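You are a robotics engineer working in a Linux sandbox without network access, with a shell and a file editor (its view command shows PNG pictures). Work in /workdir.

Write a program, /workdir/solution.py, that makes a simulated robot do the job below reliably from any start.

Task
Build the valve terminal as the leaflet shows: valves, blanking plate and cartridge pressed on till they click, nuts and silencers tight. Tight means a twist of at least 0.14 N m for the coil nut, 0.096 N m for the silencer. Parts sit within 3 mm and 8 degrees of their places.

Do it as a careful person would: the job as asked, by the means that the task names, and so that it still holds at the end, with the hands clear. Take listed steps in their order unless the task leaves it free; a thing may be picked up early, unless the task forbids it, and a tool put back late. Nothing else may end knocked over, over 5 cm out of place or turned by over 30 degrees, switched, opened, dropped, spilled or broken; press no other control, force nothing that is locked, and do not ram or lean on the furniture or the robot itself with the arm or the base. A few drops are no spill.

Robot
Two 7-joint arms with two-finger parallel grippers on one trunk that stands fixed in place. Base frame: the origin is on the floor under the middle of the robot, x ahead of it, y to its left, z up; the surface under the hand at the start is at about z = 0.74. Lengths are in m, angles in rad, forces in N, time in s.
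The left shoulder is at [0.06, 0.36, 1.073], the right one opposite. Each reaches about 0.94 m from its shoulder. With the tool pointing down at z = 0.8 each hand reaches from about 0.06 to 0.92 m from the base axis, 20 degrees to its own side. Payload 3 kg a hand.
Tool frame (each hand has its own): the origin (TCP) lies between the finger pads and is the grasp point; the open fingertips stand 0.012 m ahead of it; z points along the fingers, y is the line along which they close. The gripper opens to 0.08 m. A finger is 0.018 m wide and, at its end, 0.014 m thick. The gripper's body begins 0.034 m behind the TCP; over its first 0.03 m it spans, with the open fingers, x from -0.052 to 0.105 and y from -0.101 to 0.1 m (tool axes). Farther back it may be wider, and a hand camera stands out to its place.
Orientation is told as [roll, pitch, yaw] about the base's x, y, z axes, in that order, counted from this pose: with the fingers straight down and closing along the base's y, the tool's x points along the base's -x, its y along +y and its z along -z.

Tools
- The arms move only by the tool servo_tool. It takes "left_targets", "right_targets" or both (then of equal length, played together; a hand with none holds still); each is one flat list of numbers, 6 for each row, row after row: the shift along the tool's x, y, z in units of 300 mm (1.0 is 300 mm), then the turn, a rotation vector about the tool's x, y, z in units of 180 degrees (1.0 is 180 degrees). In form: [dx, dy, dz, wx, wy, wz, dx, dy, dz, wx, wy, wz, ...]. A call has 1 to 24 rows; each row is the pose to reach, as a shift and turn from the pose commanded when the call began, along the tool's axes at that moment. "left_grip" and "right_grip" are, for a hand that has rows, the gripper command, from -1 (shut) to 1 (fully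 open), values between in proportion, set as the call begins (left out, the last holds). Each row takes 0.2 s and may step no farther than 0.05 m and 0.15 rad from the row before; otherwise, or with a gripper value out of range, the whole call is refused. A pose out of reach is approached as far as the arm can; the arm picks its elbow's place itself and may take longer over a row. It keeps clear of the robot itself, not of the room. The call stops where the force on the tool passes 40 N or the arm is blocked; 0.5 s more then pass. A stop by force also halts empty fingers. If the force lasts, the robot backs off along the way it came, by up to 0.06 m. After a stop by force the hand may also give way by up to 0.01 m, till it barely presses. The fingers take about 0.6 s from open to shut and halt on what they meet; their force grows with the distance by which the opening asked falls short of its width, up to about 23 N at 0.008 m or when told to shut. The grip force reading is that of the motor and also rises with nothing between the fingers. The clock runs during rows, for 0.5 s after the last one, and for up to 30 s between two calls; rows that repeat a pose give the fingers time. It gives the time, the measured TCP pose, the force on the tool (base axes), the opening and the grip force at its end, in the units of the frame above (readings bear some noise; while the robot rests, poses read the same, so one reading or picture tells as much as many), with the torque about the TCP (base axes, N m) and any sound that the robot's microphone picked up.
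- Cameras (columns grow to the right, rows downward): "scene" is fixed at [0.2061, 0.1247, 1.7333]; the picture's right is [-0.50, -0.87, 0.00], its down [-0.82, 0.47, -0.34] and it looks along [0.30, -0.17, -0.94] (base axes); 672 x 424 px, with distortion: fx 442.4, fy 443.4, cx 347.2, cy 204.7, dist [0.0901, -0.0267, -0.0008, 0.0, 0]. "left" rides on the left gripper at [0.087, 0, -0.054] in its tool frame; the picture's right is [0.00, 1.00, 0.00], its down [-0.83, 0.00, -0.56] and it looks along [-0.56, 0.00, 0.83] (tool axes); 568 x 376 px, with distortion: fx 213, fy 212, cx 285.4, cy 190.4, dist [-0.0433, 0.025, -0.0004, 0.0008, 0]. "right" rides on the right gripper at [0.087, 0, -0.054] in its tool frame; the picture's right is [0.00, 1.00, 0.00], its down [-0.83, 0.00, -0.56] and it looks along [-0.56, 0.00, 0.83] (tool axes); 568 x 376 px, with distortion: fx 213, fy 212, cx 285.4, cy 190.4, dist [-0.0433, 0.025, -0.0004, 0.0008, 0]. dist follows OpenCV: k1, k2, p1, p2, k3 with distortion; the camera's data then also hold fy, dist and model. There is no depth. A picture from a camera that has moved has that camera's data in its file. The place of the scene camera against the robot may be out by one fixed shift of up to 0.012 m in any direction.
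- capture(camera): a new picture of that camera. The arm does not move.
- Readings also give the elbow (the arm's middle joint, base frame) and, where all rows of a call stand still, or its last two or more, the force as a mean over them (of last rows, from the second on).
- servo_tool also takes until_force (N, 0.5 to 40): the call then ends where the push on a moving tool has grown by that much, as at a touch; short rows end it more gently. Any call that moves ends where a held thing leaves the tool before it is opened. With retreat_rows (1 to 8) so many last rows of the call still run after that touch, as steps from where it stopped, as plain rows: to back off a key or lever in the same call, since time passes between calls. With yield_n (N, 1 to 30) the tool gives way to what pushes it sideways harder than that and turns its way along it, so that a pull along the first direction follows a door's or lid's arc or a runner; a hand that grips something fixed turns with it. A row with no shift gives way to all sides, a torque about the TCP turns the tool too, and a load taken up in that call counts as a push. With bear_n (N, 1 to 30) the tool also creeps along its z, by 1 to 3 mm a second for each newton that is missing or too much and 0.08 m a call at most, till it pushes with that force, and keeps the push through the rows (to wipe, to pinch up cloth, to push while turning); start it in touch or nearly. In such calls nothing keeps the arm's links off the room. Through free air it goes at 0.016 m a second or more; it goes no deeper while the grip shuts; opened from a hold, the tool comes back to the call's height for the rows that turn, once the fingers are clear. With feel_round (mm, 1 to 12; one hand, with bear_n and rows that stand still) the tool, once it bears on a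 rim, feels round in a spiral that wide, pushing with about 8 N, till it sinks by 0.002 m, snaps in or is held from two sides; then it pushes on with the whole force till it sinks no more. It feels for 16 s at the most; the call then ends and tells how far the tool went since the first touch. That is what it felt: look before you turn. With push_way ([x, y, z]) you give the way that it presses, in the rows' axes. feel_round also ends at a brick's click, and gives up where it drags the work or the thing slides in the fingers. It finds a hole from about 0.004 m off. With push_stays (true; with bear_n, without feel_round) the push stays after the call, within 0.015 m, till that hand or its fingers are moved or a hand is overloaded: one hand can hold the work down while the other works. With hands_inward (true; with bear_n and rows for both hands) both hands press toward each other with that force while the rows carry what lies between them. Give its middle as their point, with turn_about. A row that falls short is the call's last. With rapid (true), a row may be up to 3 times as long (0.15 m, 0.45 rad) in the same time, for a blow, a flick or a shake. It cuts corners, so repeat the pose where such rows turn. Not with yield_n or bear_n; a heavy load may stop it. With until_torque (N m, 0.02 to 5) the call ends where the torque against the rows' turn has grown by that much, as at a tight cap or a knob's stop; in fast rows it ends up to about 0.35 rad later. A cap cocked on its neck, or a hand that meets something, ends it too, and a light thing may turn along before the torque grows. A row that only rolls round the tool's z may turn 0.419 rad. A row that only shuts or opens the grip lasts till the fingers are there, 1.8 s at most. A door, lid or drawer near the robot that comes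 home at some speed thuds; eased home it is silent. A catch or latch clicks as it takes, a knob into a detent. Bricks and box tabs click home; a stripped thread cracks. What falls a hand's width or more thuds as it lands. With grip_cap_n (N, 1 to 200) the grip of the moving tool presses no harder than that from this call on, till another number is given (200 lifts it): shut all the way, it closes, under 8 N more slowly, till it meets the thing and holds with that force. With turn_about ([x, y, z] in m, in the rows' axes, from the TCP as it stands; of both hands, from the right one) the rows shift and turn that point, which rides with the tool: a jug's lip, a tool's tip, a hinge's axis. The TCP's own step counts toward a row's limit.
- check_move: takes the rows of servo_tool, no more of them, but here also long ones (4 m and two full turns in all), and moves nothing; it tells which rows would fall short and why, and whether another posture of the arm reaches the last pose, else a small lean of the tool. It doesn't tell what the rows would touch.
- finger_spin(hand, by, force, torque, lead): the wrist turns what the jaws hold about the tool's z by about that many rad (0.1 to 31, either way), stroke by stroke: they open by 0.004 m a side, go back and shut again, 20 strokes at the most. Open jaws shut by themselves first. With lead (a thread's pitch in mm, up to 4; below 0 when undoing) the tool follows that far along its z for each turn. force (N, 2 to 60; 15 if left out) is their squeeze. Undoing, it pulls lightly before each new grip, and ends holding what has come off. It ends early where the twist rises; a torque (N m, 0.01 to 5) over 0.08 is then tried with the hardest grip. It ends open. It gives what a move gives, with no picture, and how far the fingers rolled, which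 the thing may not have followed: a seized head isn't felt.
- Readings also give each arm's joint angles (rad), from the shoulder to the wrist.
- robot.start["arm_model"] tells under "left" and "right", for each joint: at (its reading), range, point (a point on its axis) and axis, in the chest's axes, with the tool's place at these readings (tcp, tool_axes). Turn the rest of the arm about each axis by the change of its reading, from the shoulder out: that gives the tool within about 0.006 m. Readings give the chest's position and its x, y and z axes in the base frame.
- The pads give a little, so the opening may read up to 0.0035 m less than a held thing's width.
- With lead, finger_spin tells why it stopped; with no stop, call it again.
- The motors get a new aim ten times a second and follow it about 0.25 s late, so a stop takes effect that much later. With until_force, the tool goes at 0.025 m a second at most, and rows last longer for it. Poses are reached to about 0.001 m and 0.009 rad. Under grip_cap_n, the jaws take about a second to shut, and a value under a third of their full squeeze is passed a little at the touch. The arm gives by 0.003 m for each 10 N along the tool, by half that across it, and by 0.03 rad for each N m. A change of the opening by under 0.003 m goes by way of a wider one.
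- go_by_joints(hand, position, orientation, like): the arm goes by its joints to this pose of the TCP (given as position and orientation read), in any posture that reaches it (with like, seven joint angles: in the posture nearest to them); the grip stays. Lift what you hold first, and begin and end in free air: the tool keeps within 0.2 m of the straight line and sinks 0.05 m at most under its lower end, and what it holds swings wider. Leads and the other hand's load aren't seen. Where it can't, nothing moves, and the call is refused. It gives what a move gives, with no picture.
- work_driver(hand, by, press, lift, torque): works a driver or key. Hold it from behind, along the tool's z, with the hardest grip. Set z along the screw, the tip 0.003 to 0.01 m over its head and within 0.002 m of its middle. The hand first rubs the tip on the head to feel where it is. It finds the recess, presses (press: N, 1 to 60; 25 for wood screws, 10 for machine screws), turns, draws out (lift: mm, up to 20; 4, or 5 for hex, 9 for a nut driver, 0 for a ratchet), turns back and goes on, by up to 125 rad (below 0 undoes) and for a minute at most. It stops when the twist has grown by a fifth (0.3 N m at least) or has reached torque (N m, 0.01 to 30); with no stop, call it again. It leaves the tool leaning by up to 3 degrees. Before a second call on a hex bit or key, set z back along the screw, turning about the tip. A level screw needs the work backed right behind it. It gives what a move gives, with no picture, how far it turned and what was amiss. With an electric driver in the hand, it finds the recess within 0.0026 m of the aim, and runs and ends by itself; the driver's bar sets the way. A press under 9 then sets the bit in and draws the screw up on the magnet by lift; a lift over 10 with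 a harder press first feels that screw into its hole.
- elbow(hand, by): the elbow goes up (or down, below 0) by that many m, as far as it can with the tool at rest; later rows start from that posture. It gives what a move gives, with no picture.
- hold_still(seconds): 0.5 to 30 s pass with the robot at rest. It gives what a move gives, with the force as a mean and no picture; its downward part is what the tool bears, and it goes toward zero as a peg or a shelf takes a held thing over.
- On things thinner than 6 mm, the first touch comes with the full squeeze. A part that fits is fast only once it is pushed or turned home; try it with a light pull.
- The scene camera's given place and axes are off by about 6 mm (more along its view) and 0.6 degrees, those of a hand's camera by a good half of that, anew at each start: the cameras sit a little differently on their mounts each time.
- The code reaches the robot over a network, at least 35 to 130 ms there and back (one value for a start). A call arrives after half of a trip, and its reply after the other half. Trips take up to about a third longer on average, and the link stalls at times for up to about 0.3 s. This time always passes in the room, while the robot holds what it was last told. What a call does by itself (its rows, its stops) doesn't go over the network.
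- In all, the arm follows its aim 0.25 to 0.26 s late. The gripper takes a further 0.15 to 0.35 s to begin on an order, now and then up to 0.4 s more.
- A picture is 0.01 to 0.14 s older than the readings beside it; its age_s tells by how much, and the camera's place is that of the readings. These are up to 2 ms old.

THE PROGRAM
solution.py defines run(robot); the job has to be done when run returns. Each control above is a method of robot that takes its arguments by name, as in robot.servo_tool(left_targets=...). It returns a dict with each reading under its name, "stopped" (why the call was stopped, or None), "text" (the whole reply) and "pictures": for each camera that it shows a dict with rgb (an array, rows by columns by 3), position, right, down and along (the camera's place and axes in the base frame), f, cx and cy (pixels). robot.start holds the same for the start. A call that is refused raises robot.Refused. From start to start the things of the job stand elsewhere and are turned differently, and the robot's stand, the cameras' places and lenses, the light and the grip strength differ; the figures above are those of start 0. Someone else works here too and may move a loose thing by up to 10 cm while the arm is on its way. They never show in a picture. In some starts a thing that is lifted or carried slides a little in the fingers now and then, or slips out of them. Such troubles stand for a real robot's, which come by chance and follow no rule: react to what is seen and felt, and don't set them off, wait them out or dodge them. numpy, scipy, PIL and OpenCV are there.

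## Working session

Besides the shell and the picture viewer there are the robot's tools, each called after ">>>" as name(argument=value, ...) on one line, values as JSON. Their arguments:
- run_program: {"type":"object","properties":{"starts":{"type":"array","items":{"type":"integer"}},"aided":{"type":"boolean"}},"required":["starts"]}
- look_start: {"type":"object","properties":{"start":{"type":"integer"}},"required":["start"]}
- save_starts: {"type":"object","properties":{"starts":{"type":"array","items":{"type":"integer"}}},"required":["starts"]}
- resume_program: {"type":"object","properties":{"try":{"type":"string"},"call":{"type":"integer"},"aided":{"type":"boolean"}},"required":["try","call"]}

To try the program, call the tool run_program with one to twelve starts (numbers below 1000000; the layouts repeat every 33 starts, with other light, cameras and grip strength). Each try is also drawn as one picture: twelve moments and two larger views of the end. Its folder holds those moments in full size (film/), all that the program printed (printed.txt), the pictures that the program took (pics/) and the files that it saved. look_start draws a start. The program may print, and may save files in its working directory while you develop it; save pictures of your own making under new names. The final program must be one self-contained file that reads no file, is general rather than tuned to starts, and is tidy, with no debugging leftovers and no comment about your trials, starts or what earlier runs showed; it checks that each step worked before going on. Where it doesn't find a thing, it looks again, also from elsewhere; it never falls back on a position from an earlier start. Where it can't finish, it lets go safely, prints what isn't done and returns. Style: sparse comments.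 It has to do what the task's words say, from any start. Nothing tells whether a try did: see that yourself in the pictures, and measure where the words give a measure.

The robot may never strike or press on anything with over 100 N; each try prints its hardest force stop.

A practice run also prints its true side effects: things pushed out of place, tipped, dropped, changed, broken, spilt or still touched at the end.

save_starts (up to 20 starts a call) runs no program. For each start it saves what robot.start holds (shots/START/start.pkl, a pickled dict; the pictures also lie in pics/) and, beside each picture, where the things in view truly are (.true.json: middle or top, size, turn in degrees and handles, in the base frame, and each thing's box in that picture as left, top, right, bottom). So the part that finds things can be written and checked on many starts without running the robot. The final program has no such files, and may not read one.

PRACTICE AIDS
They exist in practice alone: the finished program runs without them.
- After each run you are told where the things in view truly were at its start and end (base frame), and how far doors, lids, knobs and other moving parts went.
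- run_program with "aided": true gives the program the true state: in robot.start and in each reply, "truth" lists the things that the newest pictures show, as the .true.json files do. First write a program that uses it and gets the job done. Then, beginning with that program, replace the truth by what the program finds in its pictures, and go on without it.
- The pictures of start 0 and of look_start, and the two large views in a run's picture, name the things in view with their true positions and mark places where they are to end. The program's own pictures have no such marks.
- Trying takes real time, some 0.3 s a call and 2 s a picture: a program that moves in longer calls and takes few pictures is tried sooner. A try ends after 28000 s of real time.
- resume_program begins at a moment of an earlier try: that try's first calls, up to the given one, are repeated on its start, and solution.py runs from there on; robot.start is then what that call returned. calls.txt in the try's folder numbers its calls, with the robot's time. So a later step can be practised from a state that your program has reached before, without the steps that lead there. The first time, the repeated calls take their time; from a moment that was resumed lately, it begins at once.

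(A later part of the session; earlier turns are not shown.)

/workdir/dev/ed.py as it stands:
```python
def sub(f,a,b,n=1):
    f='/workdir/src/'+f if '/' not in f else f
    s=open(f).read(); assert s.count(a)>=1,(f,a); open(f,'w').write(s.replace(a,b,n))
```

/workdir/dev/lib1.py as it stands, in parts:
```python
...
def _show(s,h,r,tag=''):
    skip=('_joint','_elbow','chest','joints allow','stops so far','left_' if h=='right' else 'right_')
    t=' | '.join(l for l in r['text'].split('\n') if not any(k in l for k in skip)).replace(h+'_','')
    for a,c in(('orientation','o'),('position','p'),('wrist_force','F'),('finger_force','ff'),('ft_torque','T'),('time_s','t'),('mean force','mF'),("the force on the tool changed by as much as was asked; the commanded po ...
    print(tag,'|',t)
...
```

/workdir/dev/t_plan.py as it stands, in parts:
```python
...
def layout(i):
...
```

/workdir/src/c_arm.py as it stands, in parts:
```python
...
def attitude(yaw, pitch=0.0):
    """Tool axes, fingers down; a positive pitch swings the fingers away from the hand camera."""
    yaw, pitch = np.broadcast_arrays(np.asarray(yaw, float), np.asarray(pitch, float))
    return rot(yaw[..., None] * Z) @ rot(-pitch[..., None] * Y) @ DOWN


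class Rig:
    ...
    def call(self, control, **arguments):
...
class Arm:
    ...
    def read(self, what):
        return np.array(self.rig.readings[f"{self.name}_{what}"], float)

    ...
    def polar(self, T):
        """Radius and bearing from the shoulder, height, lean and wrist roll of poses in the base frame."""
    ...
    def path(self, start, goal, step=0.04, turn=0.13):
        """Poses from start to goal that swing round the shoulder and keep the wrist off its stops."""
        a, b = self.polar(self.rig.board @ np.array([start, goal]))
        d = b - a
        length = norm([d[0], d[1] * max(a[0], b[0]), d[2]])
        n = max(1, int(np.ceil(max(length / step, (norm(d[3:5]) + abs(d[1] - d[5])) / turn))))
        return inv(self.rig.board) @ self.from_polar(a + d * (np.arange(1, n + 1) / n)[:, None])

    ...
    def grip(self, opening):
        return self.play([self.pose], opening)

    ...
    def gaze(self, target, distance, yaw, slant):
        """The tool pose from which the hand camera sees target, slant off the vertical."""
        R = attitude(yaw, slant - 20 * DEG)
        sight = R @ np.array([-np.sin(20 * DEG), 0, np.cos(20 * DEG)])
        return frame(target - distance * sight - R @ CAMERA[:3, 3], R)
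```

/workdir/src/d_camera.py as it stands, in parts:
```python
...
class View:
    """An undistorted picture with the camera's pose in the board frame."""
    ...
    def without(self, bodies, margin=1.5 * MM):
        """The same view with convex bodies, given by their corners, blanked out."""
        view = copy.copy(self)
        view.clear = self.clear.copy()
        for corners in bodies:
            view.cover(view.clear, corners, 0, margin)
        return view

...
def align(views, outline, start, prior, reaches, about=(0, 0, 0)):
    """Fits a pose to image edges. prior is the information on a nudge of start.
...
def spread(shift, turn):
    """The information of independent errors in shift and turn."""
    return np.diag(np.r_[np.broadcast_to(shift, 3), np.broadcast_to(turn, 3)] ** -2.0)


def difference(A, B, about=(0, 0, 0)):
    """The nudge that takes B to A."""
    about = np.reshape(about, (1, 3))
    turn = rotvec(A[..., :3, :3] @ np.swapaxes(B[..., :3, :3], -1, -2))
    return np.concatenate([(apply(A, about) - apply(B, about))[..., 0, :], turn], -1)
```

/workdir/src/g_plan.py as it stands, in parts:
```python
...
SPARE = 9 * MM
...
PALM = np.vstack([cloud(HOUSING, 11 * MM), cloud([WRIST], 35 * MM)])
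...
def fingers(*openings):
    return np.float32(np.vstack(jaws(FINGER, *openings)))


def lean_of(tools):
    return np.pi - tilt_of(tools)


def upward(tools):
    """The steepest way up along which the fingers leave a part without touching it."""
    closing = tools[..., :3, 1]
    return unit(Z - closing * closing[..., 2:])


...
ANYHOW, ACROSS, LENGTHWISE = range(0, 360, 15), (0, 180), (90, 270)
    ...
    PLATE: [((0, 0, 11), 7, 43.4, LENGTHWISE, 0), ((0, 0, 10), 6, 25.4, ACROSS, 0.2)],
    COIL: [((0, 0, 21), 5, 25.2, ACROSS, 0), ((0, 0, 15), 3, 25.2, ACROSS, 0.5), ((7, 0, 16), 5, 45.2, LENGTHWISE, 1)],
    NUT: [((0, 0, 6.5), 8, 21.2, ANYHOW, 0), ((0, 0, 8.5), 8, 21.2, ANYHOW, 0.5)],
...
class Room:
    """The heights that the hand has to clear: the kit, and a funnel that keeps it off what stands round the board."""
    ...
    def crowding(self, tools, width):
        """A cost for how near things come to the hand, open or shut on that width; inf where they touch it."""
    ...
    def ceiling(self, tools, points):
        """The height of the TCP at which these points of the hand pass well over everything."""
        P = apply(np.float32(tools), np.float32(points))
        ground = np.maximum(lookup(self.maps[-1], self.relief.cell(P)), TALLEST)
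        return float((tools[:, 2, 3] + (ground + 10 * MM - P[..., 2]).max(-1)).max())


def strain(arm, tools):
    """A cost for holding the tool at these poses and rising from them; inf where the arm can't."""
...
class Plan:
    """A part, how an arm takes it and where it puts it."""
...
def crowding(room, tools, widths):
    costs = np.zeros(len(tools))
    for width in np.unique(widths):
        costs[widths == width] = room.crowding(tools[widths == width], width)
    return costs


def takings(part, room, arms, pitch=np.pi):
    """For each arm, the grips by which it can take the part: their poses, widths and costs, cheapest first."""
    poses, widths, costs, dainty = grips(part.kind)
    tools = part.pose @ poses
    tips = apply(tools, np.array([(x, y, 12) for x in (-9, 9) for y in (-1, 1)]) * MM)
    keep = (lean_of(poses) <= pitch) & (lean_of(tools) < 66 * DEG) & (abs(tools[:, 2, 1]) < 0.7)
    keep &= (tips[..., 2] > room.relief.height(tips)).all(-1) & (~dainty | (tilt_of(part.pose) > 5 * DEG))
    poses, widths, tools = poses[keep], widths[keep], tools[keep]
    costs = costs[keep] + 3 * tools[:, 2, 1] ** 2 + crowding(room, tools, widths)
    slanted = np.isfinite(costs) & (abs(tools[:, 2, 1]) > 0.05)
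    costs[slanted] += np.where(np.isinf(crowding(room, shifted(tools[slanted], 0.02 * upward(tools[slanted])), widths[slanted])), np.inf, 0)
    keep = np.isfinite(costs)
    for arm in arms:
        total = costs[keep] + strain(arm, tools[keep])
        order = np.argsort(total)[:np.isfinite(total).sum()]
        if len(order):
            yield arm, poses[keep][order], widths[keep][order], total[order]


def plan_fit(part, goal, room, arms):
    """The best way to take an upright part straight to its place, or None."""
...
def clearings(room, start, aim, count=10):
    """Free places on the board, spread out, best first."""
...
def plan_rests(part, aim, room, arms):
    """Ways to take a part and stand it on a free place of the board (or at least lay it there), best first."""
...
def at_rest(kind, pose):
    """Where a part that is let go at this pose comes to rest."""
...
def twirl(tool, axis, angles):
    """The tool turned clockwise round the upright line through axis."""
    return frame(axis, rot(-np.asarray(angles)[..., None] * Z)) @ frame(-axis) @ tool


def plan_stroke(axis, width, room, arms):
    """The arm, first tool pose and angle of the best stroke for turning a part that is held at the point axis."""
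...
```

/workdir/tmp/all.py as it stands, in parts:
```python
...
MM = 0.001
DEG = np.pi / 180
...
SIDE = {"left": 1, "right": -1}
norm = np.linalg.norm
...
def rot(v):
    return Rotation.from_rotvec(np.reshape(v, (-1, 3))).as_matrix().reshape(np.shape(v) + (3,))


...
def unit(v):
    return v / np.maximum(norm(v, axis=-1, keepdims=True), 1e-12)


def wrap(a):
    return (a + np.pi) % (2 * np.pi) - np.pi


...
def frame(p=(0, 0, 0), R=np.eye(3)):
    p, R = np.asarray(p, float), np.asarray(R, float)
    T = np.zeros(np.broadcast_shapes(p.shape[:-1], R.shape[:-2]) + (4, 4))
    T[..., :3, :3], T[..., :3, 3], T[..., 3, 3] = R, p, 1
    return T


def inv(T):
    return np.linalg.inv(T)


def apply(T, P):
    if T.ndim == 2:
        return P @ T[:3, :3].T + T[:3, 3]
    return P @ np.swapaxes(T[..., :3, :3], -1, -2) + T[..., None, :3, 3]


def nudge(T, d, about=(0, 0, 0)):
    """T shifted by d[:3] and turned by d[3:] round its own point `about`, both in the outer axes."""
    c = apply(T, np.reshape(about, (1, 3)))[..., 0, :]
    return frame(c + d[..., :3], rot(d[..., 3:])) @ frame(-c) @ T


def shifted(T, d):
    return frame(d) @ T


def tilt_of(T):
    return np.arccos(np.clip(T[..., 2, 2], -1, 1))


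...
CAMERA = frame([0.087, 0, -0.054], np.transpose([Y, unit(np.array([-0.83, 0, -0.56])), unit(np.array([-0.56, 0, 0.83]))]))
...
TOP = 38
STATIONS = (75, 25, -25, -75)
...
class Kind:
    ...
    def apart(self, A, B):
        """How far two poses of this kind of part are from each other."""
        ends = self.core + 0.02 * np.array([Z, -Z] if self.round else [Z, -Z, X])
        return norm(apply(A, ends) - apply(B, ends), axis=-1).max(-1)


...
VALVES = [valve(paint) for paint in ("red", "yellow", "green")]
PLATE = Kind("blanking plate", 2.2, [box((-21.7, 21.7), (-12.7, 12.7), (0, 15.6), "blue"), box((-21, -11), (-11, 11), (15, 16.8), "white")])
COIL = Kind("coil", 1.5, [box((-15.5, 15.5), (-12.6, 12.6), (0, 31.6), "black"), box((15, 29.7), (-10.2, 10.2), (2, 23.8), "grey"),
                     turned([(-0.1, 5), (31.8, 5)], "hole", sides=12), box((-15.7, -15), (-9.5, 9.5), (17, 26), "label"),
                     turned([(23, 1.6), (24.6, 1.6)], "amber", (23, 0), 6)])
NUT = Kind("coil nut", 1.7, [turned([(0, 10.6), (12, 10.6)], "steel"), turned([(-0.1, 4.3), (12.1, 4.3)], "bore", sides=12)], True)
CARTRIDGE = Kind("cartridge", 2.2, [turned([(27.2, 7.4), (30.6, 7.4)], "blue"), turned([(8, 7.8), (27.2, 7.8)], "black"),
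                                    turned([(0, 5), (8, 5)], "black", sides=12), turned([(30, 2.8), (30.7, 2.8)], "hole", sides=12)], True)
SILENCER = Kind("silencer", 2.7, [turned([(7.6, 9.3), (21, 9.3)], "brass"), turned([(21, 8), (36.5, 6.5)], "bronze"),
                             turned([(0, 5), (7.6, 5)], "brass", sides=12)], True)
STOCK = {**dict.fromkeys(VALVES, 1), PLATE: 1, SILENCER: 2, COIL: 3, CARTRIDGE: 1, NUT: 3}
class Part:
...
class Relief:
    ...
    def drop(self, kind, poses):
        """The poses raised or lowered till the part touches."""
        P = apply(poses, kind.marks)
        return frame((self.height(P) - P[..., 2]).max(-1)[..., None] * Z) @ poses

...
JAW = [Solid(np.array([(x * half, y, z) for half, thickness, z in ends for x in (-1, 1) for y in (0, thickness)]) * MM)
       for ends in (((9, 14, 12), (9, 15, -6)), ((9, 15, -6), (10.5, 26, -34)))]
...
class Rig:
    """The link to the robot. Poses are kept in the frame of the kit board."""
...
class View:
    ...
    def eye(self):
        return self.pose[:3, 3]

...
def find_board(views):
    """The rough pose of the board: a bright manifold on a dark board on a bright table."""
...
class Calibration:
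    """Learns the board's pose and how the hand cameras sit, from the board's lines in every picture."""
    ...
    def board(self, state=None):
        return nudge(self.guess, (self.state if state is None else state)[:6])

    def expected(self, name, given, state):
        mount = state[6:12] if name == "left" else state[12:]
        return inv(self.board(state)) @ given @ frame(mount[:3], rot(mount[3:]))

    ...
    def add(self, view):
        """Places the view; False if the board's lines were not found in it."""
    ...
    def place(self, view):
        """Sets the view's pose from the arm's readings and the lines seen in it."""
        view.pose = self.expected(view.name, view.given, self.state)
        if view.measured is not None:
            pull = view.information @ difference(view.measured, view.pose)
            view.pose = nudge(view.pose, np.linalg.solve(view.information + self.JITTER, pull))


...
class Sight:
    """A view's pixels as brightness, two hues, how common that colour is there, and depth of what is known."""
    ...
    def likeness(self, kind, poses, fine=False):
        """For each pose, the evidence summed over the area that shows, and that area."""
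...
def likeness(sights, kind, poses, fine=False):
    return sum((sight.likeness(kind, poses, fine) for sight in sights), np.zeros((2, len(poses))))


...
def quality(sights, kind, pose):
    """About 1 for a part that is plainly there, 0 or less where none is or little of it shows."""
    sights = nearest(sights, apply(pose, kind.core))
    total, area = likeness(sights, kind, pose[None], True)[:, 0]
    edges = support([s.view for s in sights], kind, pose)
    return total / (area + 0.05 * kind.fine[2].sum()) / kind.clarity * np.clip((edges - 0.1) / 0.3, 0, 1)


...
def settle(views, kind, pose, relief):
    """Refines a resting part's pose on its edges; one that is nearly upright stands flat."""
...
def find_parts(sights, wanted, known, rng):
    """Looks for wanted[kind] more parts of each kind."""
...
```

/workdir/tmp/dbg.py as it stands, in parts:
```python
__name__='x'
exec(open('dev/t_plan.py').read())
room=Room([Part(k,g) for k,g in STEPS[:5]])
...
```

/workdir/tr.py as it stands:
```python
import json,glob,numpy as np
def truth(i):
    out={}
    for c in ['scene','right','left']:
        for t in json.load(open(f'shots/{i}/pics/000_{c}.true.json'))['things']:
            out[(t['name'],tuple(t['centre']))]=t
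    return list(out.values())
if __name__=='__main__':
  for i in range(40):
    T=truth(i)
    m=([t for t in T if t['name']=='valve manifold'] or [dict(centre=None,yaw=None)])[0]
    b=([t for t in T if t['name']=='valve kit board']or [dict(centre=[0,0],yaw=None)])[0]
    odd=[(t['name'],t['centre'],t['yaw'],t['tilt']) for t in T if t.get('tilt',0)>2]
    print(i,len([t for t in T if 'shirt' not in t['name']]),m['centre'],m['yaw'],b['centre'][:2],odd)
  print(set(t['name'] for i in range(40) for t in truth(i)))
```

View /workdir/tmp/m.png

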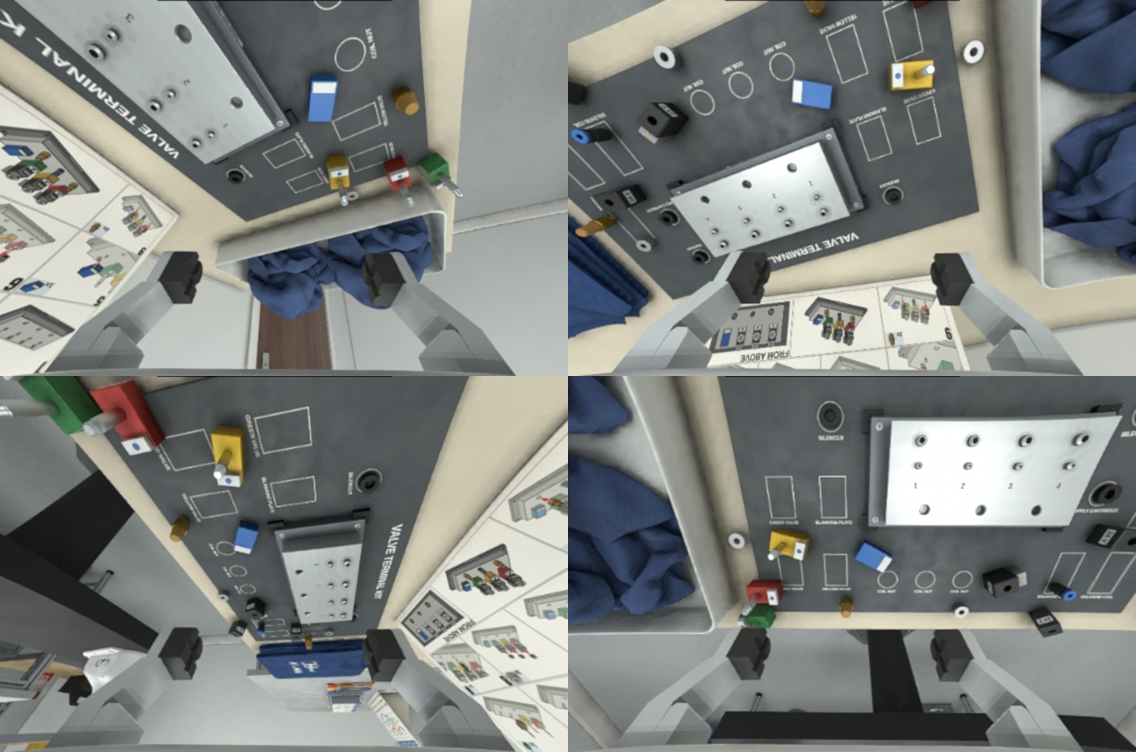

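```bash
cd /workdir; python3 - <<'E'
exec(open('dev/ed.py').read())
sub('g_plan.py','(~dainty | (tilt_of(part.pose) > 5 * DEG))','(~dainty | (pitch > 30 * DEG))')
sub('g_plan.py','''COIL: [((0, 0, 21), 5, 25.2, ACROSS, 0), ((0, 0, 15), 3, 25.2, ACROSS, 0.5), ((7, 0, 16), 5, 45.2, LENGTHWISE, 1)],''',
'''COIL: [((0, 0, 22), 6, 25.2, ACROSS, 0), ((0, 0, 26), 8, 25.2, ACROSS, 0.4), ((0, 0, 15), 3, 25.2, ACROSS, 0.5),
           ((7, 0, 18), 7, 45.2, LENGTHWISE, 1)],''')
E
cat > src/h_bench.py <<'E'


# ---------------------------------------------------------------- looking and moving

class Mishap(Exception):
    """A step did not work out."""


class Bench:
    """Knows where the parts are, and moves the hands among them."""

    # Targets on a hand's own half of the board, and the yaws to see them from.
    TOUR = ((-170, 170, 180), (-40, 230, 90), (40, 150, 0), (-130, 150, 0), (-40, 80, -90))

    def __init__(self, robot):
        self.rig, self.rng = Rig(robot), np.random.default_rng(0)
        self.arms = list(self.rig.arms.values())
        self.loose, self.fitted, self.load = [], [], None
        views = [self.unpack(picture, name) for name, picture in robot.start["pictures"].items()]
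        self.calibration = Calibration(find_board(views))
        for view in views:
            if view.name in SIDE:
                self.calibration.add(view)
        self.rig.board = self.calibration.board()

    def room(self, *absent):
        return Room([part for part in self.loose + self.fitted if part not in absent])

    def carried(self, arm):
        """The part in the hand, where it now is."""
        return [Part(self.load.kind, arm.pose @ self.load.pose)] if self.load else []

    def jaws(self, name, tool):
        return [apply(tool, P) for solid in JAW for P in jaws(solid.corners, self.rig.arms[name].width)]

    def unpack(self, picture, name):
        view = View(picture, name)
        return view.without(self.jaws(name, view.pose @ inv(CAMERA)), 6 * MM) if name in SIDE else view

    def look(self, arm):
        """A picture of the hand camera, placed by the board's lines; it also corrects the hand's own pose."""
        picture = self.rig.call("capture", camera=arm.name)["pictures"][arm.name]
        things = self.loose + self.fitted + self.carried(arm)
        lines = self.unpack(picture, arm.name).without([body for part in things for body in part.bodies])
        self.calibration.add(lines)
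        self.calibration.place(lines)
        self.rig.board = self.calibration.board()
        arm.bias = lines.pose @ inv(self.calibration.expected(arm.name, lines.given, self.calibration.state))
        view = View(picture, arm.name)
        view.pose, view.measured, view.information = lines.pose, lines.measured, lines.information
        return view.without(self.jaws(arm.name, arm.pose), 2.5 * MM)

    def play(self, arm, poses, opening=None, **options):
        """Runs through the poses; True if something stopped the hand."""
        stopped = arm.play(poses, opening, **options)["stopped"]
        if self.load and (arm.width < self.load.width - 4 * MM or "left the tool" in (stopped or "")):
            name, self.load = self.load.kind.name, None
            raise Mishap(f"the {name} slipped out of the fingers")
        return bool(stopped)

    def use(self, arm):
        """Makes this the working arm; the other one gets out of the way."""
        for other in self.arms:
            if other is not arm and other.miss(other.berth) > 0.05:
                self.travel(other, other.berth)
        self.arms.sort(key=lambda other: other is not arm)

    def travel(self, arm, goal, opening=None):
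        """Goes over everything to the goal, or to the lowest safe pose above it."""
        room, start = self.room(), arm.pose
        points = [PALM, fingers(arm.width, opening or arm.width)]
        points = np.vstack(points + ([apply(self.load.pose, self.load.kind.marks)] if self.load else []))
        goal = shifted(goal, max(0, room.ceiling(goal[None], points) - goal[2, 3]) * Z)
        way = np.concatenate([[start], arm.path(start, goal, 0.045, 0.28)])
        way[:, 2, 3] = way[:, 2, 3].clip(room.ceiling(np.concatenate([[start], arm.path(start, goal, 0.01, 0.06)]), points))
        rise, sink = straight(start, way[0], 0.04), straight(way[-1], goal, 0.04)
        if rise:
            rise = rise + rise[-1:]
            if opening is not None:
                self.play(arm, rise, rapid=True)
                rise = []
        stopped = self.play(arm, rise + list(way[1:]) + [way[-1]] + sink + sink[-1:], opening, rapid=True)
        if not stopped and arm.miss(goal) > 6 * MM:
            stopped = self.play(arm, list(arm.path(arm.pose, goal)) + [goal], rapid=True)
        if stopped or arm.miss(goal) > 10 * MM:
            raise Mishap(f"the {arm.name} hand did not get through")

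    def feel(self, arm, goal, force=5):
        """Moves straight toward the goal; True if the hand touched something on the way."""
        return self.play(arm, straight(arm.pose, goal, 4.5 * MM) or [goal], until_force=force)

    def trim(self, arm, goal, point):
        """Corrects the hand till this point of it is upright over where it belongs."""
        for _ in range(4):
            miss = difference(goal, arm.pose, point)
            if norm(miss[:2]) < 0.3 * MM and abs(miss[2]) < MM and norm(miss[3:]) < 0.012:
                break
            self.play(arm, [goal] * 2)

    def snapshot(self, arm, target, yaw, distance):
        """A view of the target from the nearest stance that the arm can take, or None."""
        turns, slants = (a.ravel() for a in np.meshgrid([0, 25, -25, 50, -50, 90, -90], [10, 22, 35, 48]))
        tools = np.array([arm.gaze(target, distance, yaw + turn * DEG, slant * DEG) for turn, slant in zip(turns, slants)])
        costs = abs(turns) / 60 + slants / 25 + 0.1 * strain(arm, tools)
        if np.isfinite(costs.min()):
            self.use(arm)
            self.travel(arm, tools[costs.argmin()], 0.08)
            return self.look(arm)

    def tour(self, jitter):
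        views = []
        for arm in list(self.arms):
            stops = [(np.array([x, arm.side * y, 0]) * MM, -arm.side * yaw * DEG) for x, y, yaw in self.TOUR]
            stops = [(p + self.rng.normal(0, 0.03, 3) * [1, 1, 0] * jitter, yaw + self.rng.normal(0, 0.6) * jitter) for p, yaw in stops]
            rolls = [arm.polar(self.rig.board @ T)[5] for T in [arm.pose] + [frame(p, attitude(yaw)) for p, yaw in stops]]
            order = np.argsort(rolls[1:])[::1 if rolls[0] < np.mean(rolls[1:]) else -1]
            views += [self.snapshot(arm, *stops[k], 0.23) for k in order]
        return views

    def close_ups(self, spot, count, distance):
        views, yaw = [], self.rng.uniform(-0.5, 0.5)
        arms = sorted(self.arms, key=lambda arm: -arm.side * spot[1] - 0.1 * (arm is self.arms[0]))
        for turn in (0, 1.8, -1.8)[:count]:
            views.append(self.snapshot(arms[0], spot, yaw + turn, distance) or self.snapshot(arms[1], spot, yaw + turn, distance))
        return views

    def missing(self):
        counts = {kind: n - sum(part.kind is kind for part in self.loose + self.fitted) for kind, n in STOCK.items()}
        return {kind: n for kind, n in counts.items() if n > 0}

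    def take_stock(self, views):
        """Forgets the parts that the views show to be gone, and looks in them for the missing ones."""
        views = [view for view in views if view]
        for view in views:
            self.calibration.place(view)
        for part in list(self.loose):
            sights = [self.sight_of(part, view) for view in sorted(views, key=lambda view: norm(view.eye - part.centre))[:2]]
            if shows(sights, part) and quality(sights, part.kind, part.pose) < 0.2:
                self.loose.remove(part)
        known = self.loose + self.fitted
        self.loose += find_parts([Sight(view, known) for view in views], self.missing(), known, self.rng)

    def search(self, kind, spot=None):
        """Looks till no part is missing; if need be, till none of this kind is."""
        if spot is not None:
            self.take_stock(self.close_ups(spot, 2, 0.25))
        for jitter in range(4):
            if self.missing() and (jitter < 2 or kind in self.missing()):
                self.take_stock(self.tour(min(jitter, 1)))

    def sight_of(self, part, view):
        """The view without the parts that may hide this one."""
        nearer = [other for other in self.loose + self.fitted if norm(other.centre - view.eye) < norm(part.centre - view.eye)]
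        return Sight(view.without([body for other in nearer for body in other.bodies]))


def straight(start, goal, step):
    d = difference(goal, start)
    n = int(np.ceil(max(norm(d[:3]) - MM, 0) / step))
    return [nudge(start, d * (i + 1) / n) for i in range(n)]


def shows(sights, part):
    """Whether a good share of the part would be seen."""
    return likeness(sights, part.kind, part.pose[None], True)[1, 0] > 0.1 * part.kind.fine[2].sum()
E
cat > src/i_skills.py <<'E'


# ---------------------------------------------------------------- handling

class Load:
    """A part in the fingers, with its pose in the tool frame."""

    def __init__(self, kind, pose, width):
        self.kind, self.pose, self.width = kind, pose, width


def rings(*radii):
    return [np.zeros(3)] + [rot(2 * np.pi * k / n * Z) @ X * radius for radius, n in radii for k in range(n)]


class Hands(Bench):
    """Takes parts, puts them down, and fits them."""

    SEARCH = rings((1.2 * MM, 6), (2.3 * MM, 8))

    def confirm(self, arm, part, room):
        """Checks on the part from above it; False if it turned out to lie otherwise than was thought."""
        sight = self.sight_of(part, self.look(arm))
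        if part.misses > 1 or not shows([sight], part):
            return True
        pose = settle([sight.view], part.kind, part.pose, room.relief) if tilt_of(part.pose) < DEG else part.pose
        if quality([sight], part.kind, pose) > 0.45 and part.kind.apart(pose, part.pose) < 2.5 * MM:
            turn = difference(pose, part.pose)[3:] * (not part.kind.round)
            part.pose = nudge(part.pose, np.r_[difference(pose, part.pose, part.kind.core)[:3], turn], part.kind.core)
            return True
        self.loose.remove(part)
        before = list(self.loose)
        self.search(part.kind, part.centre)
        for found in self.loose:
            if found not in before and found.kind is part.kind and part.kind.apart(found.pose, part.pose) < 3 * MM:
                found.misses = part.misses + 1
        return False

    def take(self, plan):
        """Picks the part up; False if the plan has to be made anew."""
        arm, part = plan.arm, plan.part
        self.use(arm)
        pick = part.pose @ plan.grip
        slant = 0.03 * upward(pick) * (abs(pick[2, 1]) > 0.05)
        self.travel(arm, shifted(pick, slant), plan.width + SPARE)
        if not self.confirm(arm, part, self.room(part)):
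            return False
        pick = part.pose @ plan.grip
        self.loose.remove(part)
        for goal in (shifted(pick, slant if slant.any() else 0.025 * Z), pick):
            if self.feel(arm, goal) and norm(arm.pose[:3, 3] - pick[:3, 3]) > 3 * MM:
                raise Mishap(f"something is in the way to the {part.kind.name}")
        if arm.miss(pick) > 2 * MM:
            self.feel(arm, pick)
        arm.grip(0)
        if not -3.5 * MM < arm.width - plan.width < 4.5 * MM:
            arm.grip(plan.width + SPARE)
            raise Mishap(f"the fingers missed the {part.kind.name}")
        nominal = inv(plan.grip)
        off = difference(inv(arm.pose) @ part.pose, nominal, plan.grip[:3, 3])
        self.load = Load(part.kind, nudge(nominal, off * [1, 0, 1, 0, 1, 0], plan.grip[:3, 3]), arm.width)
        if slant.any():
            self.play(arm, straight(arm.pose, shifted(arm.pose, slant), 0.01))
        return True

    def inspect_load(self, arm):
        """Measures how the part sits in the fingers."""
        view, load = self.look(arm), self.load
        start, axes = arm.pose @ load.pose, np.kron(np.eye(2), arm.pose[:3, :3])
        spin = 0.1 if load.kind in VALVES else 0.005
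        prior = axes @ spread([0.3 * MM, 0.3 * MM, 0.03 * MM], [0.002, 0.004, spin]) @ axes.T
        pose, _, found = align([view], load.kind.outline, start, prior, (4, 3, 2, 1.5), inv(load.pose)[:3, 3])
        LOG("load", load.kind.name, found, difference(inv(arm.pose) @ pose, load.pose, load.kind.core) * 1000)
        if found > 0.3:
            load.pose = inv(arm.pose) @ pose

    def let_go(self, arm):
        width, self.load = self.load.width, None
        arm.grip(width + SPARE)

    def put_down(self, plan):
        arm, kind = plan.arm, plan.part.kind
        self.travel(arm, plan.goal @ inv(self.load.pose))
        self.inspect_load(arm)
        goal = plan.goal @ inv(self.load.pose)
        self.feel(arm, shifted(goal, -4 * MM * Z), 3)
        pose = arm.pose @ self.load.pose
        height = apply(pose, kind.shape.corners)[:, 2].min()
        self.let_go(arm)
        if height > 8 * MM:
            raise Mishap(f"the {kind.name} came down on something")
        self.loose.append(Part(kind, at_rest(kind, shifted(pose, -height * Z))))

    def insert(self, arm, goal, lead, slack):
        """Lowers the load to within slack of the goal; astray, it stops lead above it."""
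        self.travel(arm, goal @ inv(self.load.pose))
        self.inspect_load(arm)
        for offset in self.SEARCH:
            aim = shifted(goal, offset) @ inv(self.load.pose)
            hover = shifted(aim, (lead + 2.5 * MM) * Z)
            if hover[2, 3] < arm.pose[2, 3]:
                self.feel(arm, hover)
            else:
                self.play(arm, [shifted(arm.pose, (hover[2, 3] - arm.pose[2, 3]) * Z), hover, hover])
            self.trim(arm, hover, self.load.pose[:3, 3])
            LOG("hover", offset * 1000, ((arm.pose @ self.load.pose)[:3, 3] - goal[:3, 3]) * 1000)
            self.feel(arm, shifted(arm.pose, -(lead + 6.5 * MM) * Z), 4)
            LOG("touch", ((arm.pose @ self.load.pose)[:3, 3] - goal[:3, 3]) * 1000, arm.force)
            if (arm.pose @ self.load.pose)[2, 3] - goal[2, 3] < slack:
                return
        raise Mishap(f"the {self.load.kind.name} did not go on")

    def latched(self, since):
        """Whether the last catch heard took or let go; None if there was no such sound."""
        heard = [sound != "pop" for sound in self.rig.sounds[since:] if sound in ("snap", "click", "pop")]
        return heard[-1] if heard else None

    def press(self, arm, force):
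        """Pushes down till a catch takes or the force is reached, and steers against any sideways load."""
        start, since, pushed = arm.pose, len(self.rig.sounds), np.zeros(3)
        inward = unit((apply(inv(self.rig.board), arm.shoulder) - start[:3, 3]) * [1, 1, 0])
        sideways = np.zeros(3)
        for _ in range(9):
            step = (0.25 * inward - Z) * 2 * MM + 0.1 * MM * sideways
            stopped = self.play(arm, [shifted(arm.pose, step)] * 3)
            pushed, sideways = (pushed + step) * (not stopped), arm.force * [1, 1, 0]
            LOG("press", arm.force, (arm.pose[:3, 3] - start[:3, 3]) * 1000, self.rig.sounds[since:])
            if stopped or self.latched(since) or arm.force[2] > force - 3 or start[2, 3] - arm.pose[2, 3] > 6 * MM:
                break
        if pushed.any():
            self.play(arm, [shifted(arm.pose, arm.pose[:3, 3] - start[:3, 3] - pushed)] * 2)

    def prod(self, arm, top, force):
        """Presses with the shut fingertips on the point top; returns how much higher than that they met something."""
        yaws, pitches = (a.ravel() * DEG for a in np.meshgrid(ANYHOW, (0, 8, -8, 15, -15, 22)))
        tools = frame(top + 9 * MM * abs(np.sin(pitches))[:, None] * Z, attitude(yaws, pitches)) @ frame(-12 * MM * Z)
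        rolls = arm.polar(self.rig.board @ np.concatenate([[arm.pose], tools]))[:, 5]
        costs = self.room().crowding(shifted(tools, 2 * MM * Z), 0) + strain(arm, tools) + 5 * abs(pitches) + 0.1 * abs(rolls[1:] - rolls[0])
        if np.isinf(costs.min()):
            raise Mishap("no room to press")
        tool = tools[costs.argmin()]
        self.travel(arm, tool, 0.0)
        self.feel(arm, shifted(tool, -3 * MM * Z), 4)
        height = arm.pose[2, 3] - tool[2, 3]
        if force:
            self.press(arm, force)
        LOG("prod", height * 1000, self.rig.sounds[-3:])
        return height

    def twist(self, arm, count=3):
        """The torque about the upright, as a mean of several readings."""
        readings = [arm.read("ft_torque")[2]]
        for _ in range(count - 1):
            self.rig.call("hold_still", seconds=0.5)
            readings.append(arm.read("ft_torque")[2])
        return np.mean(readings)

    def roll(self, arm, axis, angle, step=None, sink=0.0, opening=None, **options):
        """Turns the hand clockwise round the upright axis; returns whether it was stopped, and how far it got."""
        start, upright = arm.pose, lean_of(arm.pose) < 3 * DEG
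        n = int(np.ceil(abs(angle) / (step or (0.4 if upright else 0.14))))
        shares = np.r_[0, np.arange(1, n + 1), n] / n
        if upright:
            rows = start @ frame(sink * shares[:, None] * Z, rot(angle * shares[:, None] * Z))
        else:
            rows = shifted(twirl(start, axis, angle * shares), -sink * shares[:, None] * Z)
        stopped = self.play(arm, rows[opening is None:], opening, **options)
        before, after = arm.polar(self.rig.board @ np.array([start, arm.pose]))[:, 5]
        return stopped, after - before

    def stroke(self, arm, axis, angle, width):
        """Grips and turns; returns whether the thread resisted, and the angle."""
        yielding = {"yield_n": 2} if lean_of(arm.pose) < 3 * DEG else {}
        stopped, angle = self.roll(arm, axis, angle, sink=(0.3 + 0.17 * angle) * MM, opening=0.0, until_torque=0.1, **yielding)
        LOG("stroke", angle, stopped, arm.pose[:3, 3] * 1000, arm.width * 1000, arm.force, arm.read("ft_torque"), self.rig.sounds[-2:])
        if arm.width < width - 7 * MM:
            raise Mishap("the fingers lost what they were turning")
        return stopped, angle

    def regrip(self, arm, tool, width):
        """Opens and goes to the start of a stroke."""
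        start, axis = arm.pose, tool[:3, 3] + 8 * MM * tool[:3, 2]
        beside = norm(start[:3, 3] - tool[:3, 3]) < 0.015 and abs(tool[2, 0] - start[2, 0]) < 3 * DEG
        if beside:
            before, after = arm.polar(self.rig.board @ np.array([start, tool]))[:, 5]
            n = int(np.ceil(abs(after - before) / (0.4 if lean_of(tool) < 3 * DEG else 0.14) + 0.01))
            way = twirl(tool, axis, (before - after) * np.linspace(1, 0, n + 1))
            beside = np.isfinite(self.room().crowding(way, width)).all()
        if beside:
            arm.grip(width + SPARE)
            self.play(arm, list(way) + [tool], rapid=True)
        else:
            arm.grip(max(arm.width, width + SPARE))
            self.use(arm)
            self.travel(arm, tool, width + SPARE)
            if self.feel(arm, tool) and arm.miss(tool) > 3 * MM:
                raise Mishap("something is in the way of the fingers")
        self.trim(arm, tool, 8 * MM * Z)

    def tighten(self, arm, axis, width, torque):
        """Turns in small steps; returns the highest twist that was felt."""
        _, tool, angle = plan_stroke(axis, width, self.room(), [arm])
        if tool is None:
            raise Mishap("no room to tighten")
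        best, spent = 0.0, 0.0
        while spent < 2.4:
            self.regrip(arm, tool, width)
            zero = self.twist(arm)
            arm.grip(0)
            for _ in range(int(angle / 0.2)):
                self.roll(arm, axis, 0.2, 0.07)
                twist = self.twist(arm, 2) - zero
                best, spent = max(best, twist), spent + 0.2
                LOG("tighten", spent, twist, arm.force, arm.width * 1000, self.rig.sounds[-2:])
                if best > 1.7 * torque or spent >= 2.4 or (spent > 0.7 and best < 0.05):
                    return best
        return best

    def screw(self, arm, goal, thread):
        """Runs the load down its thread and tightens it; returns the arm that did it."""
        width, self.load = self.load.width, None
        axis, turned = goal[:3, 3] + thread.level * Z, 0.0
        room = self.room()
        way = twirl(arm.pose, axis, np.arange(1, 50) * 0.1)
        rolls = arm.polar(self.rig.board @ way)[:, 5] - arm.sense * arm.range[6].mean()
        free = (room.crowding(way, width) < 1) & np.isfinite(strain(arm, way)) & (rolls < 2.5)
        angle = 0.1 * np.argmin(np.r_[free, False])
        if angle > 0.3:
            turned += self.stroke(arm, axis, angle, width)[1]
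        arm.grip(width + SPARE)
        arm, tool, angle = plan_stroke(axis, thread.width, room, self.arms)
        if tool is None or angle < 0.3:
            raise Mishap("no room to turn")
        while turned < (thread.turns + 3) * 2 * np.pi:
            self.regrip(arm, tool, thread.width)
            resisted, gained = self.stroke(arm, axis, angle, thread.width)
            turned += max(gained, 0.2)
            if (resisted and turned > 0.5 * thread.turns * 2 * np.pi) or turned > (thread.turns + 1) * 2 * np.pi:
                twist = self.tighten(arm, goal[:3, 3] + thread.knurl * Z, thread.knurl_width, thread.torque)
                LOG("screwed", turned / 2 / np.pi, twist)
                if twist > 0.06:
                    arm.grip(thread.knurl_width + SPARE)
                    return arm
        raise Mishap("the thread did not take")


class Thread:
    """Turns to the seat, twist asked for; heights over the seated foot and widths at which to spin and to tighten."""

    def __init__(self, turns, torque, *sizes):
        self.turns, self.torque = turns, torque
        self.level, self.width, self.knurl, self.knurl_width = np.array(sizes) * MM


THREADS = {NUT: Thread(6, 0.14, 7, 21.2, 6.5, 21.2), SILENCER: Thread(3, 0.096, 28, 15, 18.5, 18.6)}
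E
cat > src/j_job.py <<'E'


# ---------------------------------------------------------------- the job

def steps(kinds, x, ys, z):
    return [Part(kind, frame(np.array([x, y, z]) * MM)) for kind, y in zip(kinds, ys)]


LEAFLET = (steps(VALVES + [PLATE], 22, STATIONS, TOP) + steps([COIL] * 3, 28, STATIONS, 62) + steps([NUT] * 3, 28, STATIONS, 94)
           + steps([CARTRIDGE], -33, [0], 31) + steps([SILENCER] * 2, -33, [62, -62], 31))


class Job(Hands):
    def reach(self, part, room):
        """The cost of the easiest way to take the part."""
        return min((costs[0] for *_, costs in takings(part, room, self.arms)), default=np.inf)

    def rest_plan(self, part, step):
        """A way to stand the part on a free place, if possible one from which it can be fitted."""
        room = self.room(part)
        plans, tried = plan_rests(part, step.pose[:3, 3], room, self.arms), []
        for plan in plans:
            then = Part(part.kind, at_rest(part.kind, plan.goal))
            if len(tried) < 12 and all(part.kind.apart(then.pose, pose) > 0.015 for pose in tried):
                tried.append(then.pose)
                if plan_fit(then, step.pose, room, self.arms):
                    return plan
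        return plans[0] if plans else None

    def rescue_plan(self):
        """A way to move a part that the finished steps would leave out of the fingers' reach."""
        todo = [step for step in LEAFLET if step not in self.fitted]
        for part in [part for part in self.loose if not part.vetted]:
            part.vetted = True
            last = max(k for k, step in enumerate(todo) if step.kind is part.kind)
            later = [other for other in self.loose if other is not part and any(step.kind is other.kind for step in todo[last:])]
            then = self.reach(part, Room(self.fitted + todo[:last] + later))
            if then > 3 and self.reach(part, self.room(part)) < then - 1:
                plan = self.rest_plan(part, todo[last])
                if plan:
                    return plan

    def clearing_plan(self, part):
        """A way to move a neighbour that keeps the fingers from the part."""
        near = sorted((other for other in self.loose if other is not part and norm(other.centre - part.centre) < 0.14),
                      key=lambda other: norm(other.centre - part.centre))
        for other in near:
            if np.isfinite(self.reach(part, self.room(part, *near))) and np.isfinite(self.reach(part, self.room(part, other))):
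                plan = self.rest_plan(other, next(step for step in LEAFLET[::-1] if step.kind is other.kind))
                if plan:
                    return plan

    def next_plan(self, step):
        """What to do next toward the step, and whether that fits the part."""
        plan = self.rescue_plan()
        if plan:
            return plan, False
        parts = [part for part in self.loose if part.kind is step.kind]
        fits = [plan for plan in (plan_fit(part, step.pose, self.room(part), self.arms) for part in parts) if plan]
        if fits:
            return min(fits, key=lambda plan: plan.cost), True
        for planner in (lambda part: self.rest_plan(part, step), self.clearing_plan):
            plans = [plan for plan in map(planner, parts) if plan]
            if plans:
                return min(plans, key=lambda plan: plan.cost), False
        return None, False

    def snap_on(self, plan):
        since = len(self.rig.sounds)
        for force in (20, 27, 32):
            self.insert(plan.arm, plan.goal, 7 * MM, 3.5 * MM)
            if not self.latched(since):
                self.press(plan.arm, force)
            if self.latched(since):
                return self.let_go(plan.arm)
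        raise Mishap(f"the {plan.part.kind.name} did not click")

    def secure(self, arm, top, since):
        """Presses a valve home by what sits on it, till its catch is not heard to be open."""
        for force in (18, 25, 32, 32):
            height = self.prod(arm, top, force)
            if self.latched(since) is not False:
                return height
        raise Mishap("a valve did not click back")

    def mount(self, plan, step):
        arm, kind, since = plan.arm, step.kind, len(self.rig.sounds)
        if kind is COIL:
            self.insert(arm, plan.goal, 41 * MM, 3 * MM)
            if self.latched(since) is False:
                self.press(arm, 25)
            self.let_go(arm)
        elif kind is NUT:
            self.insert(arm, shifted(plan.goal, 7.5 * MM * Z), 1.5 * MM, 3 * MM)
            arm = self.screw(arm, step.pose, THREADS[kind])
            self.fitted.append(step)
            self.secure(arm, step.pose[:3, 3] + 12 * MM * Z, since)
        elif kind is SILENCER:
            self.insert(arm, shifted(plan.goal, 3 * MM * Z), 4 * MM, 1.8 * MM)
            self.screw(arm, step.pose, THREADS[kind])
        else:
            self.snap_on(plan)
        if step not in self.fitted:
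            self.fitted.append(step)

    def recover(self, kind):
        """Frees the hand after a mishap and finds out where things now are."""
        arm = self.arms[0]
        if self.load:
            self.shed(arm)
        spot = arm.pose[:3, 3] * [1, 1, 0]
        arm.grip(min(arm.width + SPARE, 0.08))
        if self.missing():
            self.search(kind, spot)

    def shed(self, arm):
        """Stands what the hand holds on a free place."""
        load, room = self.load, self.room()
        self.play(arm, straight(arm.pose, shifted(arm.pose, 0.045 * Z), 0.01))
        now = arm.pose @ load.pose
        spots = np.array([spot for spot, _ in clearings(room, now[:3, 3], now[:3, 3])])
        s, yaw = (a.ravel() for a in np.meshgrid(range(len(spots)), np.array(ANYHOW) * DEG))
        goals = frame(spots[s], rot(yaw[:, None] * Z) @ now[:3, :3])
        goals = room.relief.drop(load.kind, goals)
        tools = goals @ inv(load.pose)
        costs = room.crowding(tools, load.width) + strain(arm, tools) + 0.1 * s + 0.1 * abs(wrap(yaw))
        self.put_down(Plan(0, arm, Part(load.kind, now), inv(load.pose), load.width, goals[costs.argmin()]))

    def do(self, step):
        mishaps = 0
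        for _ in range(25):
            if step in self.fitted or mishaps > 5:
                return
            try:
                if not any(part.kind is step.kind for part in self.loose):
                    self.search(step.kind)
                plan, fits = self.next_plan(step)
                if plan is None:
                    raise Mishap(f"no {step.kind.name} found that the fingers can get at")
                LOG("plan", plan.part.kind.name, fits, plan.arm.name, plan.cost, plan.part.centre * 1000, tilt_of(plan.part.pose) / DEG,
                    lean_of(plan.grip) / DEG, plan.goal[:3, 3] * 1000)
                if self.take(plan):
                    self.mount(plan, step) if fits else self.put_down(plan)
            except Mishap as mishap:
                print(f"Retrying: {mishap}.")
                mishaps += 1
                self.recover(step.kind)

    def build(self):
        self.search(None)
        for step in LEAFLET:
            self.do(step)
            if step not in self.fitted:
                break

    def withdraw(self):
        if self.load:
            self.shed(self.arms[0])
        for arm in self.arms:
            self.travel(arm, arm.berth)


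def run(robot):
    job = Job(robot)
    for stage in (job.build, job.withdraw):
        try:
            stage()
        except (Mishap, robot.Refused) as problem:
            print(f"Stopped: {problem}.")
    left = [step.kind.name for step in LEAFLET if step not in job.fitted]
    print("Not done: " + ", ".join(left) + "." if left else "The valve terminal is built.")
E
cat > dev/t_job.py <<'E'
__name__='x'
exec(open('dev/t_plan.py').read())
def LOG(*a): pass
def fake(i):
    rig,loose=layout(i);j=Job.__new__(Job);j.rig=rig;j.arms=list(rig.arms.values());j.loose=loose;j.fitted=[];j.load=None;return j
if len(sys.argv)>1:
  for i in eval(sys.argv[1]):
    j=fake(i);t=time.time();out=[]
    for step in LEAFLET:
        if not any(p.kind is step.kind for p in j.loose): j.fitted.append(step);continue
        for n in range(9):
            plan,fits=j.next_plan(step)
            if plan is None:
                p=[p for p in j.loose if p.kind is step.kind][0];out.append('FAIL:%s%s y%d t%d'%(step.kind.name,(p.centre*1000).round(),np.arctan2(p.pose[1,0],p.pose[0,0])/DEG,tilt_of(p.pose)/DEG));j.loose.remove(p);break
            j.arms.sort(key=lambda a:a is not plan.arm);j.loose.remove(plan.part)
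            nm=plan.part.kind.name.replace('coil nut','nut')[:3]
            if fits:
                if plan.cost>4: out.append('%s!%.1f/%d'%(nm,plan.cost,lean_of(plan.grip)/DEG))
                break
            out.append('%s[%d>%d c%.1f]'%(nm,tilt_of(plan.part.pose)/DEG,tilt_of(plan.goal)/DEG,plan.cost));j.loose.append(Part(plan.part.kind,at_rest(plan.part.kind,plan.goal)))
        else: out.append('LOOP')
        j.fitted.append(step)
    print(i,'%.0fs'%(time.time()-t),' '.join(out),flush=True)
E
(python3 dev/t_job.py "range(0,17)" > tmp/p1.txt 2>&1 & python3 dev/t_job.py "range(17,33)" > tmp/p2.txt 2>&1; wait); cat tmp/p1.txt tmp/p2.txt
```

```text
0 30s bla[18>14 c6.3] coi[15>0 c1.0]
1 37s gre[14>0 c3.4] bla[0>0 c1.1] coi[18>0 c1.2] nut[0>14 c6.9]
2 35s car[0>0 c1.4] bla[0>0 c3.8] coi[14>0 c0.7]
3 28s bla[0>0 c1.8] coi[90>89 c10.7] coi[89>20 c5.8]
4 30s coi[0>0 c2.9] bla[14>0 c1.6]
5 37s yel[15>0 c2.9] gre[0>0 c2.7] coi!5.4/22 FAIL:coil[108.   7.  16.] y-43 t0 nut!5.0/22 sil!5.7/22
6 23s bla[14>0 c1.2] FAIL:silencer[-60. 299.   1.] y-180 t89
7 30s coi[0>0 c1.7] yel[90>89 c9.6] yel[89>7 c6.4]
8 27s gre[0>0 c1.7] bla[0>0 c1.2] bla!5.1/15 coi!4.5/15 coi[0>0 c6.2] coi!4.1/15
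9 32s bla[0>0 c1.3] coi[16>0 c1.3] coi[25>0 c2.5] coi[0>0 c3.6] nut[0>14 c7.0]
10 22s bla!5.9/22 coi[16>0 c0.9] coi!5.9/15
11 26s sil[0>0 c2.2] bla!4.3/22 coi!4.9/22
12 34s nut[0>0 c3.0] yel[15>0 c0.8] bla[0>0 c2.7]
13 51s sil[0>0 c1.7] red[15>0 c0.8] gre[15>0 c0.8] bla[0>0 c2.6] sil[0>0 c1.2] nut[23>27 c8.1]
14 28s nut[0>0 c4.1] yel[18>0 c1.8] FAIL:blanking plate[112. 243.   8.] y25 t0
15 26s bla!4.2/22 nut[27>14 c3.4] sil[0>0 c4.3]
16 20s bla[15>0 c1.8] coi[0>0 c5.1]
17 39s sil[0>0 c1.7]
18 32s bla[0>0 c3.5] coi[17>0 c1.3] coi[90>89 c10.6] coi[89>20 c6.1]
19 42s nut[0>14 c6.5] nut[0>0 c3.2] red[20>0 c2.0] bla!4.9/22 coi!5.9/22 nut[32>13 c2.7]
20 29s coi[0>0 c3.3] bla[0>0 c2.0] coi[15>0 c1.0]
21 28s gre!4.8/22 FAIL:blanking plate[ 98. 265.   8.] y-109 t0 coi[16>0 c1.1] FAIL:coil nut[121. -96.   6.] y0 t0
22 25s red[15>0 c4.7] bla!4.9/22
23 42s nut[0>0 c3.7] gre[15>0 c0.9] FAIL:blanking plate[112. -29.   8.] y45 t0 coi[17>0 c1.4] nut[0>14 c4.6]
24 27s bla[12>0 c1.1] FAIL:coil nut[-205.  258.    4.] y-175 t39
25 27s sil[0>0 c2.0]
26 32s red[15>0 c4.2] gre[31>0 c2.2] bla[0>0 c2.4] FAIL:coil nut[-224.  271.   -2.] y0 t0
27 21s 
28 43s car[0>0 c1.6] yel[17>0 c1.1] gre[12>0 c1.0] bla[0>0 c1.5]
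29 25s car[0>0 c1.5] bla[15>14 c6.2]
30 21s coi[0>0 c3.3] red[90>8 c4.4] bla!5.2/22
31 30s sil[0>0 c2.2] bla[0>0 c1.0] coi[15>0 c1.0]
32 35s coi[0>0 c2.0] nut[0>0 c2.0] bla[0>0 c1.7] gre[15>0 c5.2] coi[15>0 c0.8] coi[18>0 c1.5] nut!4.5/22
```

```bash
cd /workdir; python3 - <<'E'
import pickle,json,glob,numpy as np
from tr import truth
man=pickle.load(open('dev/man.pkl','rb'))
print(set(t['name'] for i in range(40) for t in truth(i)))
for i in (0,1,5):
    d=pickle.load(open(f'data/{i}.pkl','rb'));M=d['M']
    for t in d['things']:
        if max(t['size'])>0.1 and 'shirt' not in t['name']: print(i,{k:v for k,v in t.items() if k!='box'},M)
E
```

```text
{'yellow valve', 'valve manifold', 'blanking plate', 'supply cartridge', 'wash basket', 'solenoid coil', 'valve kit leaflet', 'red valve', 'valve kit board', 'silencer', 'folded lab shirt', 'coil nut', 'lab shirt', 'green valve'}
0 {'name': 'valve manifold', 'centre': [0.641, 0.01, 0.77], 'size': [0.244, 0.116, 0.045], 'yaw': -90.0, 'tilt': 0, 'foot_top_z': [0.748, 0.793]} [0.641, 0.01, 0.77]Traceback (most recent call last):
  File "<stdin>", line 8, in <module>
KeyError: 'size'
```

```bash
cd /workdir; python3 - <<'E'
import pickle,json,glob,numpy as np
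from tr import truth
man=pickle.load(open('dev/man.pkl','rb'))
for i in range(33):
    T=truth(i);M=man[i]
    L=[t for t in T if 'leafl' in t['name']]
    if L: t=L[0];print(i,((np.array(t['centre'])-[M[0],M[1],.748])*1000).round(),t['yaw'],t.get('size'),t.get('tilt'),t.get('foot_top_z'))
for i in (0,1,5):
    d=pickle.load(open(f'data/{i}.pkl','rb'));M=d['M']
    for t in d['things']:
        if 'basket' in t['name'] or 'leafl' in t['name']: print(i,{k:v for k,v in t.items() if k!='box'},M)
E
```

```text
0 {'name': 'valve kit leaflet', 'centre': [0.905, -0.01, 0.873], 'size': [0.42, 0.193, 0.265], 'yaw': -88.0, 'tilt': 0, 'foot_top_z': [0.74, 1.005]} [0.641, 0.01, 0.77]
0 {'name': 'wash basket', 'centre': [0.671, 0.485, 0.77], 'size': [0.3, 0.46, 0.06], 'yaw': 90.0, 'tilt': 0, 'foot_top_z': [0.74, 0.8]} [0.641, 0.01, 0.77]
1 {'name': 'valve kit leaflet', 'centre': [1.034, -0.013, 0.873], 'size': [0.42, 0.193, 0.265], 'yaw': -99.0, 'tilt': 0, 'foot_top_z': [0.74, 1.005]} [0.741, 0.01, 0.77]
1 {'name': 'wash basket', 'centre': [0.771, 0.485, 0.77], 'size': [0.3, 0.46, 0.06], 'yaw': 90.0, 'tilt': 0, 'foot_top_z': [0.74, 0.8]} [0.741, 0.01, 0.77]
5 {'name': 'valve kit leaflet', 'centre': [1.037, -0.103, 0.873], 'size': [0.42, 0.193, 0.265], 'yaw': -86.0, 'tilt': 0, 'foot_top_z': [0.74, 1.005]} [0.741, -0.09, 0.77]
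5 {'name': 'wash basket', 'centre': [0.771, 0.385, 0.77], 'size': [0.3, 0.46, 0.06], 'yaw': 90.0, 'tilt': 0, 'foot_top_z': [0.74, 0.8]} [0.741, -0.09, 0.77]
```

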